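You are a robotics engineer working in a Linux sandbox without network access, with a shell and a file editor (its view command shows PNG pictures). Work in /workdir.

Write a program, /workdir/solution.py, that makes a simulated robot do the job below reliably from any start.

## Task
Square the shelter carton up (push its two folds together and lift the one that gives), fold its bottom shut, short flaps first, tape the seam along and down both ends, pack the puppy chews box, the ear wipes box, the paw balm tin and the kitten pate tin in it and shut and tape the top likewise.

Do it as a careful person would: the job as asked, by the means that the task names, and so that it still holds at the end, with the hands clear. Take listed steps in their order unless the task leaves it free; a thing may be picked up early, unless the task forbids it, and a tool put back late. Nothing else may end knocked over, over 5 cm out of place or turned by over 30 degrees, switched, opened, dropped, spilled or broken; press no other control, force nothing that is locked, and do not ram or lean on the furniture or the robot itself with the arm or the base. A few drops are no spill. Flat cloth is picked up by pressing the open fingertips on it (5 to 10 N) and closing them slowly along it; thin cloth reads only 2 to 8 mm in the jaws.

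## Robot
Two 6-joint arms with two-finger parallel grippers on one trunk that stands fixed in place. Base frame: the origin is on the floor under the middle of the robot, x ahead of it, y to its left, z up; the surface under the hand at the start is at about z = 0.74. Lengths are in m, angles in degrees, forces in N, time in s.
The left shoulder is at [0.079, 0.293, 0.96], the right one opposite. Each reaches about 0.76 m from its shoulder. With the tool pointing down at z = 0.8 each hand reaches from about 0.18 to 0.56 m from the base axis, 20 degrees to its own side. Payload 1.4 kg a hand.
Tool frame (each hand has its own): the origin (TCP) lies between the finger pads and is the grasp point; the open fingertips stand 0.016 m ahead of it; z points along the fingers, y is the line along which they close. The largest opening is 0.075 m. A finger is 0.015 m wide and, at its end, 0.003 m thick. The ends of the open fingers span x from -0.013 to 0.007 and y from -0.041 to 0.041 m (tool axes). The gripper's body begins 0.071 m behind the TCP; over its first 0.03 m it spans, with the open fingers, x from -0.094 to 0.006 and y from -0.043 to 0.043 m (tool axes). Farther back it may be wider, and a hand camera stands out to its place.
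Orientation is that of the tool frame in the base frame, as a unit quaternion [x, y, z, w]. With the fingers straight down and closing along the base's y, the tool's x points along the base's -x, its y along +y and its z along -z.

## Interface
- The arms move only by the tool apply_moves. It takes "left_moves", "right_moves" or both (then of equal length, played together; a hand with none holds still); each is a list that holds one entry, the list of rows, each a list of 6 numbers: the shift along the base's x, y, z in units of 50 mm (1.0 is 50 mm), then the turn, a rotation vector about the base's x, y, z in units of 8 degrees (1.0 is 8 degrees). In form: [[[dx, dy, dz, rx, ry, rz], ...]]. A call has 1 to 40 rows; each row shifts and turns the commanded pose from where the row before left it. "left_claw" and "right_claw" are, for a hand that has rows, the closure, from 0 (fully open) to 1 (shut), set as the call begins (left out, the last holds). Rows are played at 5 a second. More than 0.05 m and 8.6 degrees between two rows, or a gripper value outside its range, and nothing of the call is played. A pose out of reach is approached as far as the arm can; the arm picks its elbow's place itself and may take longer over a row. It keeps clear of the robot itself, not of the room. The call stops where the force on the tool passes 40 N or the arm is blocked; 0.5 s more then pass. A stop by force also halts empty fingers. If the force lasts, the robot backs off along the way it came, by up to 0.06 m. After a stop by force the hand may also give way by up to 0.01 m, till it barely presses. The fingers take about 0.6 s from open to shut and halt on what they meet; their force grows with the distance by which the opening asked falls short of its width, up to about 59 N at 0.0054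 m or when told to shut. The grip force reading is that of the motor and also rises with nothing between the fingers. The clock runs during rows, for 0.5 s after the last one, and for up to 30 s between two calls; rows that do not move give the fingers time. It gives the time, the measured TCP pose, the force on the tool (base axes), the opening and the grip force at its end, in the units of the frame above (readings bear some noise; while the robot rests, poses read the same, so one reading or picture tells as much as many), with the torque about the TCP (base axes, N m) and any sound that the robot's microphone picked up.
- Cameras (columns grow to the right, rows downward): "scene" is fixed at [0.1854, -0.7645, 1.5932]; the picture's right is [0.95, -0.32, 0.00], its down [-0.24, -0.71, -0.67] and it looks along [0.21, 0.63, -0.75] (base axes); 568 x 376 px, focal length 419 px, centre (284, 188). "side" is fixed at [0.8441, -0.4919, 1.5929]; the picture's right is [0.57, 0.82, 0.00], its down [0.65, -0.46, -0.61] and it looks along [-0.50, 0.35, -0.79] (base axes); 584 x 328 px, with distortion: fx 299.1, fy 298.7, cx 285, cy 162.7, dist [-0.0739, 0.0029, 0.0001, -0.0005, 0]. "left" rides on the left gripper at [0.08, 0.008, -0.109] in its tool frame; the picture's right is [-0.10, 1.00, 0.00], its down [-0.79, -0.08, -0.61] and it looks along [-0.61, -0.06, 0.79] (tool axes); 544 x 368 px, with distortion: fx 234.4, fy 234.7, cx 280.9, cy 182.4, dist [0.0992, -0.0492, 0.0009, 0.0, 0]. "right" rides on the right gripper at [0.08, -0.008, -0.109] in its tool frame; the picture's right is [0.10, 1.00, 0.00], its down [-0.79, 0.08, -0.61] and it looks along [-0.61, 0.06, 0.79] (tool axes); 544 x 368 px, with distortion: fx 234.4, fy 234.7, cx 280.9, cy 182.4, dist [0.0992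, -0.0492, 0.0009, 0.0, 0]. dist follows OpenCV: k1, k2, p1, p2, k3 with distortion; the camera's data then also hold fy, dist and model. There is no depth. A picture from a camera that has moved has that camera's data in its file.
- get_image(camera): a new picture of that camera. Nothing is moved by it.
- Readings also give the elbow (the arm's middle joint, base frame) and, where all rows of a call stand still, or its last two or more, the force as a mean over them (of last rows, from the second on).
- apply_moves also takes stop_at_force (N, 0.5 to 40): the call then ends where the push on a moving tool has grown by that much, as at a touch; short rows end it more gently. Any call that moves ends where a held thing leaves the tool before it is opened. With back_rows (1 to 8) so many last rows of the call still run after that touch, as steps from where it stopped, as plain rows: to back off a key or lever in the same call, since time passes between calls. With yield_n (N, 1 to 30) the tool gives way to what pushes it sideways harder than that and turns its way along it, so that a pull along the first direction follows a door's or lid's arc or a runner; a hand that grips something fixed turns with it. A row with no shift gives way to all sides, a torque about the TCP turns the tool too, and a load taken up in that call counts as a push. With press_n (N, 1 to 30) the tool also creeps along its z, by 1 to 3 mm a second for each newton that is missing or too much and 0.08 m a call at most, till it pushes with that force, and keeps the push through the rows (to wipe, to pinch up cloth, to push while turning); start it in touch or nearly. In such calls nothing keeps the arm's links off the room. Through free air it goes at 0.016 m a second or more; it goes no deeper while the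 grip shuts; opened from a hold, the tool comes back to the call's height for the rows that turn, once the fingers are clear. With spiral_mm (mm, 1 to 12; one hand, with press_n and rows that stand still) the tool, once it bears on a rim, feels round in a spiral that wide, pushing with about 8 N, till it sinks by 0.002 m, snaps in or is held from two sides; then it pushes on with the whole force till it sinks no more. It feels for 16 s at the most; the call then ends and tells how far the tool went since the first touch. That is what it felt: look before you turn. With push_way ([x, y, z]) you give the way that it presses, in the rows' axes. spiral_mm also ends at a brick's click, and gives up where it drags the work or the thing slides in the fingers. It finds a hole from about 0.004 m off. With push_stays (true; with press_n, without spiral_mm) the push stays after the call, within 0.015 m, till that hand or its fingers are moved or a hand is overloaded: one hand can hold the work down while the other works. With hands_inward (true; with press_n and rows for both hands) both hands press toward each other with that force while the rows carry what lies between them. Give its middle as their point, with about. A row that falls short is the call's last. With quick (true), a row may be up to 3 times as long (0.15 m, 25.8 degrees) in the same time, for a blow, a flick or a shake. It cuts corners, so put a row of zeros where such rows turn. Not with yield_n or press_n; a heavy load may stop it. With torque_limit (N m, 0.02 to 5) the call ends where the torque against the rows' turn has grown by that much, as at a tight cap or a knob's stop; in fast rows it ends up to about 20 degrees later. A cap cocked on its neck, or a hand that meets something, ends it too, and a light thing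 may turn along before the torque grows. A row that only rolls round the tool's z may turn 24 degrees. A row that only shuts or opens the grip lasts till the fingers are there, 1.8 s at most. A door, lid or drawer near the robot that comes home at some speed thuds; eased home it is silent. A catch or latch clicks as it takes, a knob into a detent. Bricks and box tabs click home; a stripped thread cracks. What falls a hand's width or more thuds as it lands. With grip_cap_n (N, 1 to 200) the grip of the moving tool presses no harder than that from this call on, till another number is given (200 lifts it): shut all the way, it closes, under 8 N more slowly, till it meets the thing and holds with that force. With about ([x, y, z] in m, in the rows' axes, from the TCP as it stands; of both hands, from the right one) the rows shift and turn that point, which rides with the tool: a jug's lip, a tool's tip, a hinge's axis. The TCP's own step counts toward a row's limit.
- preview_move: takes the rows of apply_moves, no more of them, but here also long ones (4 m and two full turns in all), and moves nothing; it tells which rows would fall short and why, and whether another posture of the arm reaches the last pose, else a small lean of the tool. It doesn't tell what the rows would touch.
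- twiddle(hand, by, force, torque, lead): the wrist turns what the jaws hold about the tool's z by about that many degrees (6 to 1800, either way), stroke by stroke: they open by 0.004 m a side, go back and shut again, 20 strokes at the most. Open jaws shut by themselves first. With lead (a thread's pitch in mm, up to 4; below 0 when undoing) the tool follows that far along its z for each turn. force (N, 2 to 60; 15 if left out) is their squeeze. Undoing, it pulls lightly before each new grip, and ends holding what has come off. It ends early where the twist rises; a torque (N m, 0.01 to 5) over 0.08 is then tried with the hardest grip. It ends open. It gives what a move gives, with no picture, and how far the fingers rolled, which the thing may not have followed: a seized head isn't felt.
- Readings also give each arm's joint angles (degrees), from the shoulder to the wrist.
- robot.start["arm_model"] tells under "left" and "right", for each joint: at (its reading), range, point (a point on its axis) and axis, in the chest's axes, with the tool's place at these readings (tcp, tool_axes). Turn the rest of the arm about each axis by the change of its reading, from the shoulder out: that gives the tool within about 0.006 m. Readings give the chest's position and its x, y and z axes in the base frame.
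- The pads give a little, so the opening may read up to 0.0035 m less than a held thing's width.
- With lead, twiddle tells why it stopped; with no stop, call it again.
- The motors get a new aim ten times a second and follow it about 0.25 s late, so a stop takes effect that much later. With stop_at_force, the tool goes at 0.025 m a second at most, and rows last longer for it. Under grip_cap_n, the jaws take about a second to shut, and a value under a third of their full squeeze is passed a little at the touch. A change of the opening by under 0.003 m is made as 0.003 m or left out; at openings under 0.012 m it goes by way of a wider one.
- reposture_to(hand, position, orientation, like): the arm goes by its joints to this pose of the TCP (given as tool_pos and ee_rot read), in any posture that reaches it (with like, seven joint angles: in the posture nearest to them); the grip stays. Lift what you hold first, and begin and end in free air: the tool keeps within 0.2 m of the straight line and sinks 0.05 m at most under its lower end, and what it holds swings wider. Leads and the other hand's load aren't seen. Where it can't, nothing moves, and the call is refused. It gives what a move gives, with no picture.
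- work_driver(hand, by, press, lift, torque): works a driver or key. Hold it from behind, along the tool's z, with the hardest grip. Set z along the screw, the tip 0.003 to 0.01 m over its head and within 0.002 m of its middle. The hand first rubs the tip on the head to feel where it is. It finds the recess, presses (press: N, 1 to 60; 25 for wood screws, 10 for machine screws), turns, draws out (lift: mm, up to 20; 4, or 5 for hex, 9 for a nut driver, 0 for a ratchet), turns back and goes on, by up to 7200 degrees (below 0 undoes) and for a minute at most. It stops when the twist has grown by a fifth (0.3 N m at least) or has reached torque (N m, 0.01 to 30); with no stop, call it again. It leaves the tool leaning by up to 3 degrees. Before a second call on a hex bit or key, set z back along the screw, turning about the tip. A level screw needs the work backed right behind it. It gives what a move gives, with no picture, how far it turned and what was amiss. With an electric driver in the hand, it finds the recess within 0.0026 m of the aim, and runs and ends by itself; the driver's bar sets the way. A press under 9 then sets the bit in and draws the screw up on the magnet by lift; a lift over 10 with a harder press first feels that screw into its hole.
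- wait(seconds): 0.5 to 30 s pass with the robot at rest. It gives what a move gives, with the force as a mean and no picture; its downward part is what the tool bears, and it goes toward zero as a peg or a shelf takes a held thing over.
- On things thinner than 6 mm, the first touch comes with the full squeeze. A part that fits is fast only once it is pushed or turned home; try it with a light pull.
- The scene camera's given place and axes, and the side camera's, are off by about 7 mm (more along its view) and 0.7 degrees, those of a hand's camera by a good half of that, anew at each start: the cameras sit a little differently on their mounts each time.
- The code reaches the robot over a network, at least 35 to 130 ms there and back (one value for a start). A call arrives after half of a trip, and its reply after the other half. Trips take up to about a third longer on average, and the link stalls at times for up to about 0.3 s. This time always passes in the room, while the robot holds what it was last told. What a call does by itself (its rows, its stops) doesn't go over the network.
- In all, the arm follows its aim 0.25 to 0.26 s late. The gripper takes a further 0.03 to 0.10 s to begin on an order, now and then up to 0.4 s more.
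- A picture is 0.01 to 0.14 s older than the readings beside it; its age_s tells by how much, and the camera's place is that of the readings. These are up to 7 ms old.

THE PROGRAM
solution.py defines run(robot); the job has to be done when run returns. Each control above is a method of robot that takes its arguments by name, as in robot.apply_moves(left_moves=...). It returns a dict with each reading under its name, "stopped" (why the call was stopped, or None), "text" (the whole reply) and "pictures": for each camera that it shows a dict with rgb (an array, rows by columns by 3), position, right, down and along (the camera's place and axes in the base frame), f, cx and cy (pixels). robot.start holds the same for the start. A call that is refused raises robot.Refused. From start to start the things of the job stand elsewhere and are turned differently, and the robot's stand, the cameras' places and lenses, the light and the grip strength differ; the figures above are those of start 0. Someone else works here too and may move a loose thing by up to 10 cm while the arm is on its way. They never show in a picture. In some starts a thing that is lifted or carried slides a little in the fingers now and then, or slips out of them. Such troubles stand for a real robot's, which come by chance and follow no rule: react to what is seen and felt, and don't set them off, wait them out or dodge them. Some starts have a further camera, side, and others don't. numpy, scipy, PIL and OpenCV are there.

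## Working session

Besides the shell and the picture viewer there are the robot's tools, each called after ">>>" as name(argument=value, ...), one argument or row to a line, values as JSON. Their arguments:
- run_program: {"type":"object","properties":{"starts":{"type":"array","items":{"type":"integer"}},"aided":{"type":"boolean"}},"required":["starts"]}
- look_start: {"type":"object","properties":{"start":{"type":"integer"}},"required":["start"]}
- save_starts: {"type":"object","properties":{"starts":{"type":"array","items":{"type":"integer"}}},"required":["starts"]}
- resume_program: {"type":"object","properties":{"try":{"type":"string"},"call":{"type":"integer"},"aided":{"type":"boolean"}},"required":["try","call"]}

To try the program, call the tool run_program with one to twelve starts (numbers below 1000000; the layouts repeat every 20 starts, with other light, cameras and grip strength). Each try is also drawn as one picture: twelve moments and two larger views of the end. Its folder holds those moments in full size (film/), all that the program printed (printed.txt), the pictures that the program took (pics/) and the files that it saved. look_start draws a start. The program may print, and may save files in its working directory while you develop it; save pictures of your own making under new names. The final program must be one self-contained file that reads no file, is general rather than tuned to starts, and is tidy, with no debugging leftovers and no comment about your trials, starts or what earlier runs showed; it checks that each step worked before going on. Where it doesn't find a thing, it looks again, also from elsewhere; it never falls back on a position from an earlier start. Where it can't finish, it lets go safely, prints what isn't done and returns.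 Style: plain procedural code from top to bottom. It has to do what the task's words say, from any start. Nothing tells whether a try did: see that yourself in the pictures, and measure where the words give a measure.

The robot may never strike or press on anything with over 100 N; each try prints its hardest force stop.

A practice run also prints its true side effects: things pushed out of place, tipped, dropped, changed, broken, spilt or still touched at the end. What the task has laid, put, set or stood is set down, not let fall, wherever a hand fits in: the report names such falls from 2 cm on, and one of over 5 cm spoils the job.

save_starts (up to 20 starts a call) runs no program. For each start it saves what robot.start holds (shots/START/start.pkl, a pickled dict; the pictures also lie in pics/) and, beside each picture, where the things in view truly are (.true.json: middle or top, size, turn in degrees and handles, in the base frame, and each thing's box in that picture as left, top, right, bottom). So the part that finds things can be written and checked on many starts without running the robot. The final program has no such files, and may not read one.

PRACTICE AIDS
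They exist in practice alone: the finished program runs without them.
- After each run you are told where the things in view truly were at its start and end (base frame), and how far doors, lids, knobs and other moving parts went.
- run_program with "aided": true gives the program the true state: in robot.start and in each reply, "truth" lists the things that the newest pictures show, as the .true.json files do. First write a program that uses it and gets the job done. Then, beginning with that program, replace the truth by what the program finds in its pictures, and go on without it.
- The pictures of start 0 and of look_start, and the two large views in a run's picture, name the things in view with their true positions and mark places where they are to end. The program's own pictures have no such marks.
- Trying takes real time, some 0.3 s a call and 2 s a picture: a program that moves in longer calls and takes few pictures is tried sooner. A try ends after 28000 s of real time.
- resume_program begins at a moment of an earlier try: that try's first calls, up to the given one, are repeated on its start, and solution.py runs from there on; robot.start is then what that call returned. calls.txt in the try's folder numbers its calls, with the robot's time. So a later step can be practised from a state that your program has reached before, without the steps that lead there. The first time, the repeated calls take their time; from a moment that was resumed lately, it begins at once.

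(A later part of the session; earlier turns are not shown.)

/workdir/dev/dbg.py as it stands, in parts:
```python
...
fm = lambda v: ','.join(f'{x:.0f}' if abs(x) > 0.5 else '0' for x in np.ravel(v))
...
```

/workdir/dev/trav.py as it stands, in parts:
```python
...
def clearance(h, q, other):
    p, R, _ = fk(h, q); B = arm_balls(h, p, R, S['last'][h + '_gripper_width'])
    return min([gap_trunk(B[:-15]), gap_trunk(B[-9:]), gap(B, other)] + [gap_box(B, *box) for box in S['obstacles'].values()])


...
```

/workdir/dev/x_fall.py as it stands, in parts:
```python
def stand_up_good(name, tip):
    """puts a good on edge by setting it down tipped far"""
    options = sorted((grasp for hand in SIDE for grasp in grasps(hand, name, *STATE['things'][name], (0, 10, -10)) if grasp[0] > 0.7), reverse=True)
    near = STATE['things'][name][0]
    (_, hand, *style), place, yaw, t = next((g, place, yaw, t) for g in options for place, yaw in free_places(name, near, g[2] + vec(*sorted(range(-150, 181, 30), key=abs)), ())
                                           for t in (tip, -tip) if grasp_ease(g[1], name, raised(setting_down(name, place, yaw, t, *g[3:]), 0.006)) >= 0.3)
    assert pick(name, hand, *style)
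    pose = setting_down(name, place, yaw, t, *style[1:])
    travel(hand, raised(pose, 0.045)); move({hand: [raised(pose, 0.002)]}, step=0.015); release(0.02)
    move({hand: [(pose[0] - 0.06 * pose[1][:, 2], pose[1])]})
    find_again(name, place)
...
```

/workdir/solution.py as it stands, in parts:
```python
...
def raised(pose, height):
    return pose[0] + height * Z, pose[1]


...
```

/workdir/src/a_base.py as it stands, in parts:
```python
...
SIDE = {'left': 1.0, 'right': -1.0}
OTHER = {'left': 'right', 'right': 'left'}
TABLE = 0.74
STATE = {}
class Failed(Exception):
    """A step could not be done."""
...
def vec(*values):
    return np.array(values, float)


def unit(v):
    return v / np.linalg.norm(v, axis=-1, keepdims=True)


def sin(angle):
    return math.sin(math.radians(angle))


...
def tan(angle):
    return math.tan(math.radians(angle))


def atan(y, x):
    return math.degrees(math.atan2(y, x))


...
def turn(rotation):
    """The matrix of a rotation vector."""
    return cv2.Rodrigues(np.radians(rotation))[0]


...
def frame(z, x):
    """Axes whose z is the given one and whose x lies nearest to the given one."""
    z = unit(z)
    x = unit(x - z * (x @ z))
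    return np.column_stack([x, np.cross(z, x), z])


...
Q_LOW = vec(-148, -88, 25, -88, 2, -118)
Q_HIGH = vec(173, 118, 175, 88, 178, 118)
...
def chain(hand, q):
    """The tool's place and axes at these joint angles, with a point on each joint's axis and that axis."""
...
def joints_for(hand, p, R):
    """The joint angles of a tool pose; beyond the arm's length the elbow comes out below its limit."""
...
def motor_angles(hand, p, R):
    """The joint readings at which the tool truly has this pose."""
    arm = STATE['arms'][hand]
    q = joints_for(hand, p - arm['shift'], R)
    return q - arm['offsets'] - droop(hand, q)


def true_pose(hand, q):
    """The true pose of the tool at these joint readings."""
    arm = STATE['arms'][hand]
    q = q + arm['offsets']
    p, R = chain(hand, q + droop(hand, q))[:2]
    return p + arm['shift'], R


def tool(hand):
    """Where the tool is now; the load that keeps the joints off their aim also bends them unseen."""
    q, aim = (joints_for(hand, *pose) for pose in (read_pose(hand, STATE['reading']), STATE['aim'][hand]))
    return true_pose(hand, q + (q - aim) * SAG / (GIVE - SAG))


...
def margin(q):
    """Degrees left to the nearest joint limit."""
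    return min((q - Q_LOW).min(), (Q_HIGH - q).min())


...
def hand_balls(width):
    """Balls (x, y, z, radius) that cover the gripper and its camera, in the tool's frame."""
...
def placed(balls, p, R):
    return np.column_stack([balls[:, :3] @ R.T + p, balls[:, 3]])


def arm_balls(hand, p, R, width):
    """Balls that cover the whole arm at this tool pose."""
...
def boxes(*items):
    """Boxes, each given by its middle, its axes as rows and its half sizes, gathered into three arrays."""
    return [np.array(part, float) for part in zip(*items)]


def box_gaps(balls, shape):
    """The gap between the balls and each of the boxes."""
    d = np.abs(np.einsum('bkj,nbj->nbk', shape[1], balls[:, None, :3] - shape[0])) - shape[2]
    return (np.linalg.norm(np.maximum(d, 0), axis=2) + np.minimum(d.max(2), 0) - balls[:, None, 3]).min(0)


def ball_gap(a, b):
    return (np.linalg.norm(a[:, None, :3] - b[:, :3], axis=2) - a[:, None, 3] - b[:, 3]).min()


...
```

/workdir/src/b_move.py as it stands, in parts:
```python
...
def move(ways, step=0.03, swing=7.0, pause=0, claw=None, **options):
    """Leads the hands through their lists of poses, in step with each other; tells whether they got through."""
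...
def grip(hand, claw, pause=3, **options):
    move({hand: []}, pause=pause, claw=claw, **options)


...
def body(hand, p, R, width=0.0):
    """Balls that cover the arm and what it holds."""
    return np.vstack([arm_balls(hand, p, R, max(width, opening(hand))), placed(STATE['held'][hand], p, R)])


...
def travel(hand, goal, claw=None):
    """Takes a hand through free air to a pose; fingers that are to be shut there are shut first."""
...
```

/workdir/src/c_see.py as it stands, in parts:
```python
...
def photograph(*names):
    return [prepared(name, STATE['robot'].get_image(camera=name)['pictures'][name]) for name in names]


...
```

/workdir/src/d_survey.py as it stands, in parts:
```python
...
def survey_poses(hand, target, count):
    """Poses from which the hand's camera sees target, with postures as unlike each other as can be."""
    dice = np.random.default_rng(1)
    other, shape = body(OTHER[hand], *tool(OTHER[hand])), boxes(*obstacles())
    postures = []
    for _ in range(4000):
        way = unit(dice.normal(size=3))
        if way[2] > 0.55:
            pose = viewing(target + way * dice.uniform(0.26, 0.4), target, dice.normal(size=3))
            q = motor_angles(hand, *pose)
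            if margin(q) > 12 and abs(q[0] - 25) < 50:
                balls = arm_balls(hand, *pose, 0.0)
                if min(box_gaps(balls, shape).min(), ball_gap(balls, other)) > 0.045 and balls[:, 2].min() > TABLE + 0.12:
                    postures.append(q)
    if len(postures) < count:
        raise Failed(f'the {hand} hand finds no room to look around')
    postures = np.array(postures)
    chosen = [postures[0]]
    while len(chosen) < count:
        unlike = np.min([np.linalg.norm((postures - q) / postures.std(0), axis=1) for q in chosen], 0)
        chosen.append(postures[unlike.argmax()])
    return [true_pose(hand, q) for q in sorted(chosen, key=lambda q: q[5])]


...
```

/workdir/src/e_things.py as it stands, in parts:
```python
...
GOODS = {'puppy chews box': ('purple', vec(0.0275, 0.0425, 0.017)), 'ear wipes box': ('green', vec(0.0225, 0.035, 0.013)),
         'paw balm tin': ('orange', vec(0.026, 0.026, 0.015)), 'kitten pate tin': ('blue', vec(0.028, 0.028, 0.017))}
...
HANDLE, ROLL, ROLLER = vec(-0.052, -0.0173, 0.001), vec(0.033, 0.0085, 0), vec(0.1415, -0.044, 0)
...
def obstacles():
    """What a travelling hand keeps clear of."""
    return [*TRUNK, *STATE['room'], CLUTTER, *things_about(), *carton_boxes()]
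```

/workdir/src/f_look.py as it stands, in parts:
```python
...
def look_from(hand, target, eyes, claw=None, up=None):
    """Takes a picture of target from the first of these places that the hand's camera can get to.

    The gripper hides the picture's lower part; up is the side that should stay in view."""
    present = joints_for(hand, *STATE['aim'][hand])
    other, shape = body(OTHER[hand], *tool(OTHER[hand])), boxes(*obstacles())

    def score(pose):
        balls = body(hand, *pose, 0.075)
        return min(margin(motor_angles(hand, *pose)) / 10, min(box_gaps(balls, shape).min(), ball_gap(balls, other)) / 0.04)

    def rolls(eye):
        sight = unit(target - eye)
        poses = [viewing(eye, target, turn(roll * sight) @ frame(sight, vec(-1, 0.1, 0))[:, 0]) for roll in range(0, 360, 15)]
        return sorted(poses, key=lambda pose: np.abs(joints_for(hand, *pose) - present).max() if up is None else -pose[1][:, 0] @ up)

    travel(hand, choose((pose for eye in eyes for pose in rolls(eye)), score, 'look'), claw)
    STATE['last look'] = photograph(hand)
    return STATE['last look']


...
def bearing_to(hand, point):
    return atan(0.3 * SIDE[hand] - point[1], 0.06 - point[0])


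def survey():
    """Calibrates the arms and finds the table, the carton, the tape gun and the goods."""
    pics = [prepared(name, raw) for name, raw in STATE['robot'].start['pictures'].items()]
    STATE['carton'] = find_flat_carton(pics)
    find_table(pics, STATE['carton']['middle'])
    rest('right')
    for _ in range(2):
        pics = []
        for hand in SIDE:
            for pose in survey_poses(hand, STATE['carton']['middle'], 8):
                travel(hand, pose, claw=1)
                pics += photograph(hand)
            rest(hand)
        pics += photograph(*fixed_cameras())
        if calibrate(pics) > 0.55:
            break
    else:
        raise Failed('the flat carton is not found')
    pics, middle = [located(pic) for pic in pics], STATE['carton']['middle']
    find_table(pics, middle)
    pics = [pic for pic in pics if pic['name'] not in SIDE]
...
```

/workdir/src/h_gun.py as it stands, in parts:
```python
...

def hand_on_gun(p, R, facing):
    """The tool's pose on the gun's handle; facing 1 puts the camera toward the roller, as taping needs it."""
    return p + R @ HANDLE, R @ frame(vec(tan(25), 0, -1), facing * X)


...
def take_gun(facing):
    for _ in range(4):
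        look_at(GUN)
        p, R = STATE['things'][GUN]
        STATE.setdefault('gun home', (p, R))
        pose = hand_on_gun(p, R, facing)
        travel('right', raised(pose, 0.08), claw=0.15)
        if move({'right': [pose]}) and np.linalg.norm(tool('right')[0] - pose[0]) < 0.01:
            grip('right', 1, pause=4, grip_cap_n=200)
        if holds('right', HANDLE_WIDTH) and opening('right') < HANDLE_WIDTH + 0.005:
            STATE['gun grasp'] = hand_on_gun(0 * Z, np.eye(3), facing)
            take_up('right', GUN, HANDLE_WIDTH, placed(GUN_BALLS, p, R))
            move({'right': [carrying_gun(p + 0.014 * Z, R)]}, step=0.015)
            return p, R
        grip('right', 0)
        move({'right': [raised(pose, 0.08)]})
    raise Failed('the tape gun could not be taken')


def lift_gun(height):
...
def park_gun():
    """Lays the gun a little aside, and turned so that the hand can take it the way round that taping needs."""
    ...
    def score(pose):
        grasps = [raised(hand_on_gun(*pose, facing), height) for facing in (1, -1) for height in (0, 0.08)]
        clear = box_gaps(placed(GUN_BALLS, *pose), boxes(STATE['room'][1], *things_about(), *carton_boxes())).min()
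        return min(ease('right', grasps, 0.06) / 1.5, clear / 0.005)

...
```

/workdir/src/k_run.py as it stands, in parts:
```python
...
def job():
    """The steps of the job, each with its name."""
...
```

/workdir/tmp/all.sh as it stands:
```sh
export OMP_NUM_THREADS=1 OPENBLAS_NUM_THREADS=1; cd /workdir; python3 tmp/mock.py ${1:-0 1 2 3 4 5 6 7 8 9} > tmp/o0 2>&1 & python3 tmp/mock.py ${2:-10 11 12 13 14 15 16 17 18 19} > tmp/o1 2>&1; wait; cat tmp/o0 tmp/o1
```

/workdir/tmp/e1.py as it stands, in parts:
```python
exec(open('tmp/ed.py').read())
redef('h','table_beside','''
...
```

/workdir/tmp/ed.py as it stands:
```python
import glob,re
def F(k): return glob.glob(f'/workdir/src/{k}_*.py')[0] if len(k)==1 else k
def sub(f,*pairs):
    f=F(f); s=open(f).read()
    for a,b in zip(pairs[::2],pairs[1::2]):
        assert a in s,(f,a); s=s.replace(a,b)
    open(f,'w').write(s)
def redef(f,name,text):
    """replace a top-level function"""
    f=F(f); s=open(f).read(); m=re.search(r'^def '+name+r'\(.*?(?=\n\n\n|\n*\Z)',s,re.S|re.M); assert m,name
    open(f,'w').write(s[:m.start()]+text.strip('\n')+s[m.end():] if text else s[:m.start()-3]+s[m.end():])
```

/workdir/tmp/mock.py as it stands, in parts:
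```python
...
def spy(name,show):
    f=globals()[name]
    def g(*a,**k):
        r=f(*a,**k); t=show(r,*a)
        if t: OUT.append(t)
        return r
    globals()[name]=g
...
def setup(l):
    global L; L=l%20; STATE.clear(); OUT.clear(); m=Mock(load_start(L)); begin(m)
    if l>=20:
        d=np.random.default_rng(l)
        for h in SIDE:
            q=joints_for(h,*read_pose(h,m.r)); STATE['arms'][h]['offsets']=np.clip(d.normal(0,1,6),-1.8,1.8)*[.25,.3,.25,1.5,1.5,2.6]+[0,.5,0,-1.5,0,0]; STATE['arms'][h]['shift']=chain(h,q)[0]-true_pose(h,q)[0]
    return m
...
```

```bash
cd /workdir && cat > tmp/e.py <<'E'
exec(open('tmp/ed.py').read())
redef('b','route','''def clearance(hand, width):
    """Gives a function that tells for a pose the arm's gaps: to each obstacle, to the other arm and to its own shoulder."""
    other, shape = body(OTHER[hand], *tool(OTHER[hand])), boxes(*obstacles())
    shoulder = vec(0.06, 0.3 * SIDE[hand], 0.96, 0.048)[None]

    def gaps(p, R):
        balls = body(hand, p, R, width)
        return np.r_[box_gaps(balls, shape), ball_gap(balls, other), ball_gap(placed(hand_balls(0.0), p, R), shoulder)]

    return gaps


def route(hand, goal, width):
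    """A free way by the joints from the hand's present aim to a pose, on which the fingers may open this wide.

    The wrist stays in front of the shoulder's upright axis, and the fingers never point straight up.
    Goods are carried low and over the table where that can be done."""
    start, end, clear = joints_for(hand, *STATE['aim'][hand]), motor_angles(hand, *goal), clearance(hand, width)

    def gaps(q):
        (p, R), (root, shoulder, *_, knuckle) = true_pose(hand, q), chain(hand, q)[2]
        return np.r_[TABLE + 0.3 - p[2], (p - STATE['edge']) @ STATE['inward'] - 0.02,
                     clear(p, R), (knuckle - root) @ unit(shoulder - root) - 0.03, sin(q[1:4].sum() / 2) - 0.3]

    def line(corners, pace):
        return np.vstack([np.linspace(a, b, int(np.abs(b - a).max() / pace) + 2)[1:] for a, b in zip(corners, corners[1:])])

    ends, dice = np.minimum(gaps(start), gaps(end)), np.random.default_rng(0)
    with_good = bool(STATE['load']) and STATE['load']['name'] in GOODS
    for (room, waived), attempt in itertools.product([(0.035, 0)] * with_good + [(0.035, 2), (0.015, 2), (0.015, 2)], range(500)):
        need = np.minimum(ends - 0.004, room)
        shares = np.sort(dice.random((min(attempt, 1 + attempt // 300), 6)), 0)
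        corners = start + (end - start) * shares + dice.normal(0, 6 + attempt % 300 / 12, shares.shape)
        corners = [start, *np.clip(corners, Q_LOW + 8, Q_HIGH - 8), end]
        if all((gaps(q) >= need)[waived:].all() for q in itertools.chain(corners[1:-1], line(corners, 4))):
            return [true_pose(hand, q) for q in line(corners, 11)]
    raise Failed(f'the {hand} hand finds no free way')
''')
sub('d','''    dice = np.random.default_rng(1)
    other, shape = body(OTHER[hand], *tool(OTHER[hand])), boxes(*obstacles())
    postures = []
''','''    dice, clear, postures = np.random.default_rng(1), clearance(hand, 0.0), []
''','''            if margin(q) > 12 and abs(q[0] - 25) < 50:
                balls = arm_balls(hand, *pose, 0.0)
                if min(box_gaps(balls, shape).min(), ball_gap(balls, other)) > 0.045 and balls[:, 2].min() > TABLE + 0.12:
                    postures.append(q)
''','''            if (margin(q) > 12 and abs(q[0] - 25) < 50 and clear(*pose).min() > 0.045
                    and arm_balls(hand, *pose, 0.0)[:, 2].min() > TABLE + 0.12):
                postures.append(q)
''')
sub('f','''    present = joints_for(hand, *STATE['aim'][hand])
    other, shape = body(OTHER[hand], *tool(OTHER[hand])), boxes(*obstacles())

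    def score(pose):
        balls = body(hand, *pose, 0.075)
        return min(margin(motor_angles(hand, *pose)) / 10, min(box_gaps(balls, shape).min(), ball_gap(balls, other)) / 0.04)
''','''    present, clear = joints_for(hand, *STATE['aim'][hand]), clearance(hand, 0.075)

    def score(pose):
        return min(margin(motor_angles(hand, *pose)) / 10, clear(*pose).min() / 0.04)
''','''            for pose in survey_poses(hand, STATE['carton']['middle'], 8):
                travel(hand, pose, claw=1)
                pics += photograph(hand)
''','''            grip(hand, 1)
            for pose in survey_poses(hand, STATE['carton']['middle'], 8):
                with contextlib.suppress(Failed):
                    travel(hand, pose)
                pics += photograph(hand)
''')
sub('g','''        move({hand: [raised(pose, 0.002)]}, step=0.015)
''','''        move({hand: [raised(pose, height) for height in (0.014, 0.01, 0.006, 0.002)]}, step=0.016)
''')
sub('h','''def hand_on_gun(p, R, facing):
    """The tool's pose on the gun's handle; facing 1 puts the camera toward the roller, as taping needs it."""
    return p + R @ HANDLE, R @ frame(vec(tan(25), 0, -1), facing * X)
''','''def hand_on_gun(p, R, facing, short=0.0):
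    """The tool's pose on the gun's handle, or short of it; facing 1 puts the camera toward the roller, as taping needs it."""
    axes = R @ frame(vec(tan(25), 0, -1), facing * X)
    return p + R @ HANDLE - short * axes[:, 2], axes
''','''        pose = hand_on_gun(p, R, facing)
        travel('right', raised(pose, 0.08), claw=0.15)
''','''        pose, over = (hand_on_gun(p, R, facing, short) for short in (0, 0.075))
        travel('right', over, claw=0.15)
''','''        grip('right', 0)
        move({'right': [raised(pose, 0.08)]})
''','''        grip('right', 0)
        move({'right': [over]})
''','''    move({'right': [raised(pose, 0.08)]})


def table_beside''','''    move({'right': [(pose[0] - 0.075 * pose[1][:, 2], pose[1])]})


def table_beside''','''        grasps = [raised(hand_on_gun(*pose, facing), height) for facing in (1, -1) for height in (0, 0.08)]
''','''        farther = pose[0] - 0.012 * turn(bearing_to('right', pose[0]) * Z)[:, 0]
        grasps = [hand_on_gun(farther, pose[1], facing, short) for facing in (1, -1) for short in (0, 0.075)]
''')
E
python3 tmp/e.py && cat > tmp/a.py <<'E'
exec(open('tmp/lab.py').read())
for l in list(range(20))+[27,47,67,87,21,41]:
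    setup(l); survey(); park_gun(); p,R=STATE['gun park']; out=-turn(bearing_to('right',p)*Z)[:,0]
    res=[]
    for facing in (1,-1):
        res.append(next((d for d in range(0,80,2) if min(margin(motor_angles('right',*hand_on_gun(p+d/1000*out,R,facing,s))) for s in (0,0.075))<0),99))
    h,H=STATE['gun home']; o2=-turn(bearing_to('right',h)*Z)[:,0]
    res.append(next((d for d in range(0,120,2) if min(margin(motor_angles('right',*hand_on_gun(h+d/1000*o2,H,-1,s))) for s in (0,0.075))<0),999))
    print(l,fm((p+R@HANDLE)*1000)[:-4],fm(atan(R[1,0],R[0,0])),res,fm(margin(motor_angles('right',*raised(hand_on_gun(p,R,1),0.06)))),end=' | ')
E
python3 tmp/a.py
```

```text
0 321,-605 15 [99, 99, 999] 17 | 1 64,-572 -13 [99, 99, 999] 35 | 2 298,-640 10 [99, 99, 999] 17 | 3 376,-652 19 [99, 99, 999] 18 | 4 345,-642 14 [99, 99, 999] 15 | 5 301,-634 7 [99, 99, 999] 13 | 6 290,-534 13 [99, 99, 999] 14 | 7 486,-609 30 [50, 28, 110] 15 | 8 310,-599 25 [99, 99, 999] 30 | 9 490,-586 34 [58, 36, 118] 16 | 10 387,-603 19 [99, 99, 999] 13 | 11 420,-597 23 [99, 99, 999] 13 | 12 456,-634 27 [56, 34, 999] 16 | 13 408,-634 19 [99, 76, 999] 13 | 14 492,-551 38 [72, 50, 999] 18 | 15 364,-588 20 [99, 99, 999] 15 | 16 487,-591 32 [60, 36, 999] 15 | 17 491,-567 35 [70, 46, 999] 16 | 18 398,-654 21 [99, 64, 999] 17 | 19 341,-633 16 [99, 99, 999] 17 | 27 456,-607 30 [68, 46, 100] 13 | 47 486,-609 30 [48, 24, 102] 15 | 67 486,-609 30 [54, 30, 112] 14 | 87 486,-609 30 [54, 28, 106] 13 | 21 64,-572 -13 [99, 99, 999] 36 | 41 65,-580 -8 [99, 99, 999] 39 | 
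```

```bash
cd /workdir && cat > tmp/a.py <<'E'
exec(open('tmp/lab.py').read())
c0=clearance
def old(h,w):
    g=c0(h,w); return lambda p,R: g(p,R)[:-1]
for l in (0,1,2,4,5,6,7,14,15,19):
    setup(l); survey(); o=[]
    for clearance in (old,c0):
        Q=np.array([motor_angles('right',*p) for p in survey_poses('right',STATE['carton']['middle'],8)]); o.append(fm(Q.std(0)))
    print(l,*o)
E
python3 tmp/a.py; cat tmp/spies.py; cat >> tmp/spies.py <<'E'
if os.environ.get('HI'): spy('route',lambda r,*a: STATE['load'] and STATE['load']['name'] in GOODS and (lambda z,d: (z>.27 or d<.03) and f'z{z*100:.0f}d{d*100:.0f}')(max(p[2] for p,_ in r)-TABLE,min((p-STATE['edge'])@STATE['inward'] for p,_ in r)))
E
time HI=1 sh tmp/all.sh "20 21 22 23 24" "25 26 27 28 29" | cut -c1-250
```

```text
0 31,29,20,13,25,71 26,20,18,14,23,63
1 27,30,21,15,21,75 29,26,21,13,22,78
2 30,27,21,14,24,79 28,24,20,14,22,81
4 31,30,27,23,27,73 30,32,27,22,27,79
5 23,25,24,19,20,74 23,25,24,19,20,74
6 29,30,19,14,21,75 28,22,17,14,21,74
7 26,28,33,25,32,70 26,28,33,25,32,70
14 29,27,25,21,29,70 27,28,26,18,27,75
15 30,27,25,20,29,77 26,26,24,21,26,68
19 27,23,19,14,20,71 27,23,19,14,20,71
spy('clamp_styles',lambda r,*a: STATE.update(cs=min(r.values())[0]))
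spy('carry',lambda r,*a: '%s%d%s%s'%('T' if len(a)>2 else 'C',a[1],'+%d'%round((a[0]-STATE['bench'])[0]*100) if (a[0]!=STATE['bench']).any() else '',':%.1f'%STATE['cs'] if STATE['cs']<.9 else ''))
spy('shift_good',lambda r,*a: a[0].split()[1][0]+'!'*(not r))
spy('way_in',lambda r,*a: f'in{r[0]:.1f}'*int(r[0]<.45))
spy('brace_style',lambda r,*a: f'B{r[0]:.1f}'*int(r[0]<.9))
spy('choose',lambda r,o,s,w: f'[{w[:14]} {s(r):.1f}]' if s(r)<.6 else '')
job0=job
def job(): return job0()[:int(os.environ.get('N',99))]
spy('choose_bench',lambda r: 'S%d,%d,%d'%(*np.round((STATE['taping stand'][0]-STATE['bench'])[:2]*1000),STATE['taping stand'][1]))
spy('drag_good',lambda r,*a: 'D'+'!'*(not r))
pack0=pack
def pack(name):
    if os.environ.get('MOVE'):
        d=np.random.default_rng(int(abs(STATE['arms']['left']['offsets'][3])*1e6)+len(name)+ord(name[1])); p,R=STATE['things'][name]; shape=boxes(*things_about(name),*carton_boxes(),*STATE['room'][1:])
        for _ in range(30):
            q=p+turn(d.uniform(0,360)*Z)@X*d.uniform(.05,.1); yaw=atan(R[1,0],R[0,0])+d.uniform(-30,30)
            if on_work_strip(q,.04) and box_gaps(good_balls(name,q,yaw),shape).min()>.008: STATE['things'][name]=q,turn(yaw*Z); break
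    pack0(name)
20 x39 S0,-15,37 p T0 C37+0 T7 T0 c z29d7 w z41d12 C37+0
21 x38 B-0.4 B-0.1 B0.8 [tape the carto 0.6] S-15,-15,35 w p [tip the carton 0.4] T-16:0.7 C35+-2 [tip the carton 0.3] T7+4:0.7 T0 z65d3 c z31d-5 w z30d5 z37d9 z33d17 C35+-2
22 x38 S0,-15,36 c T0 C36+0 T7 T0 c z28d9 p z44d16 C36+0
23 x41 S0,-15,38 w T0 C38+0 T7 T0 c z46d12 b z28d9 C38+0
24 x41 S0,-15,38 c p T0 C38+0 T7 T0 z29d8 w z29d14 p z39d7 C38+0
25 x41 S0,-15,38 c T0 C38+0 T7 T0 w b p z39d11 C38+0
26 x35 B0.8 B0.5 B-0.9 B0.1 B-1.1 B-0.3 B-0.6 B0.5 S15,-40,31 c p T-8 C31+2 C-3 T0+2 T0 c w b z34d13 C31+2
27 x49 S0,-15,41 c p T0 C41+0 [look 0.5] T0+4 T0 c! p c z47d6 w z27d9 b p C41+0
28 x36 S0,-40,32 b p T0 C32+0 C-3 T0+2 T0 D c z30d12 z29d19 C32+0
29 x44 S0,-15,39 T0 C39+0 T0+4 T0 c z29d3 w p z27d9 C39+0
real	5m43.012s
user	11m9.163s
sys	0m1.689s
```

```bash
cd /workdir && cat > tmp/a.py <<'E'
exec(open('tmp/lab.py').read())
import copy
r0=route; CASES=[]
def route(h,goal,w):
    r=r0(h,goal,w)
    if STATE['load'] and STATE['load']['name'] in GOODS: CASES.append((l,h,goal,w,copy.deepcopy({k:v for k,v in STATE.items() if k!='robot'})))
    return r
for l in map(int,sys.argv[2:]):
    setup(l)
    for name,f in job()[:16]: f()
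pickle.dump(CASES,open(sys.argv[1],'wb'))
E
export OMP_NUM_THREADS=1 OPENBLAS_NUM_THREADS=1; python3 tmp/a.py /tmp/rc0.pkl 20 21 22 & python3 tmp/a.py /tmp/rc1.pkl 23 24 27; wait
cat > tmp/rc.py <<'E'
exec(open('tmp/lab.py').read())
for l,h,goal,w,st in pickle.load(open('/tmp/rc0.pkl','rb'))+pickle.load(open('/tmp/rc1.pkl','rb')):
    STATE.clear(); STATE.update(st); t=time.time(); r=route(h,goal,w); z=max(p[2] for p,_ in r)-TABLE; d=min((p-STATE['edge'])@STATE['inward'] for p,_ in r)
    if z>.27 or d<.03 or time.time()-t>1:
        c=clearance(h,w)
        print(l,h,STATE['load']['name'][:6],f'z{z*100:.0f} d{d*100:.0f} t{time.time()-t:.1f}',fm(joints_for(h,*STATE['aim'][h])),'->',fm(motor_angles(h,*goal)),fm(tool(h)[0]*1000),fm(goal[0]*1000),'gaps',fm(c(*tool(h)).min()*1000),fm(c(*goal).min()*1000))
E
python3 tmp/rc.py
```

```text
20 right puppy  z29 d7 t0.5 54,49,75,69,88,8 -> 13,4,111,49,70,110 262,2,824 388,-125,970 gaps 30 31
20 right paw ba z41 d12 t0.7 56,42,84,36,88,-7 -> 28,11,96,56,80,-54 319,83,819 388,-134,967 gaps 42 54
21 right puppy  z65 d3 t0.8 16,51,74,17,69,-26 -> 57,57,61,72,130,102 599,-103,820 372,47,820 gaps 22 27
21 right puppy  z31 d-5 t0.6 60,58,62,66,113,-77 -> 17,3,112,48,70,112 375,44,823 378,-105,970 gaps 31 28
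21 right ear wi z30 d5 t0.5 45,54,62,59,92,28 -> 23,11,96,73,109,112 378,40,816 379,-182,963 gaps 22 47
21 right paw ba z37 d9 t0.5 44,62,47,46,91,3 -> 31,11,96,56,80,-52 463,93,819 378,-113,967 gaps 29 54
21 right kitten z33 d17 t2.6 -29,20,117,40,77,-78 -> 21,9,96,72,103,110 338,-462,824 379,-175,971 gaps 31 57
22 right paw ba z28 d9 t0.8 61,41,85,50,88,-12 -> 28,11,96,58,79,-57 251,55,820 382,-134,967 gaps 37 54
22 right kitten z44 d16 t0.7 52,43,81,60,77,-101 -> 17,9,96,72,103,105 323,38,824 383,-196,971 gaps 20 57
23 right puppy  z46 d12 t0.9 61,38,93,45,101,-103 -> 12,8,107,49,69,110 337,41,824 407,-126,970 gaps 32 31
23 right kitten z28 d9 t1.2 60,58,52,66,78,-75 -> 16,12,92,70,103,108 311,131,824 408,-197,971 gaps 46 57
24 right puppy  z29 d8 t0.7 61,61,54,76,106,-65 -> 13,11,104,53,70,108 337,44,823 407,-126,970 gaps 29 29
24 left ear wi z17 d7 t1.1 20,53,67,57,108,18 -> 43,25,115,30,76,-107 488,176,811 340,25,813 gaps 40 32
24 right paw ba z29 d14 t0.8 49,62,46,61,103,41 -> 26,17,88,61,80,-58 402,88,819 407,-135,967 gaps 24 54
24 right kitten z39 d7 t0.7 50,44,79,48,93,12 -> 17,16,88,75,104,105 337,38,824 408,-197,971 gaps 41 57
27 right puppy  z47 d6 t0.9 54,56,66,55,114,-100 -> 10,28,80,60,70,110 434,43,823 489,-131,970 gaps 45 28
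27 right ear wi z27 d9 t0.5 43,60,50,62,106,59 -> 14,34,63,80,110,101 435,41,815 489,-209,963 gaps 36 44
```

```bash
cd /workdir && cat > tmp/e.py <<'E'
exec(open('tmp/ed.py').read())
sub('b','''TABLE + 0.3 - p[2], (p''','''TABLE + 0.32 - p[2], (p''','''        corners = [start, *np.clip(corners, Q_LOW + 8, Q_HIGH - 8), end]
''','''        if not waived:
            poses = [true_pose(hand, q) for q in corners]
            corners[:] = np.reshape([motor_angles(hand, vec(*p[:2], dice.uniform(goal[0][2], TABLE + 0.27)), R) for p, R in poses], (-1, 6))
        corners = [start, *np.clip(corners, Q_LOW + 8, Q_HIGH - 8), end]
''')
E
python3 tmp/e.py; export OMP_NUM_THREADS=1; python3 tmp/rc.py
```

```text
20 right puppy  z27 d8 t0.0 54,49,75,69,88,8 -> 13,4,111,49,70,110 262,2,824 388,-125,970 gaps 30 31
20 right ear wi z28 d17 t0.1 47,36,94,31,92,4 -> 19,11,96,72,110,110 356,17,815 389,-203,963 gaps 21 44
21 right puppy  z30 d3 t0.9 16,51,74,17,69,-26 -> 57,57,61,72,130,102 599,-103,820 372,47,820 gaps 22 27
21 right puppy  z37 d-5 t1.0 60,58,62,66,113,-77 -> 17,3,112,48,70,112 375,44,823 378,-105,970 gaps 31 28
21 right paw ba z42 d6 t0.8 44,62,47,46,91,3 -> 31,11,96,56,80,-52 463,93,819 378,-113,967 gaps 29 54
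21 right kitten z26 d17 t2.7 -29,20,117,40,77,-78 -> 21,9,96,72,103,110 338,-462,824 379,-175,971 gaps 31 57
23 right puppy  z27 d10 t0.5 61,38,93,45,101,-103 -> 12,8,107,49,69,110 337,41,824 407,-126,970 gaps 32 31
23 right ear wi z28 d19 t0.1 43,63,46,53,107,46 -> 18,14,92,71,109,110 473,60,815 408,-204,963 gaps 45 43
27 right puppy  z36 d1 t1.4 54,56,66,55,114,-100 -> 10,28,80,60,70,110 434,43,823 489,-131,970 gaps 45 28
27 right ear wi z28 d7 t0.1 43,60,50,62,106,59 -> 14,34,63,80,110,101 435,41,815 489,-209,963 gaps 36 44
```

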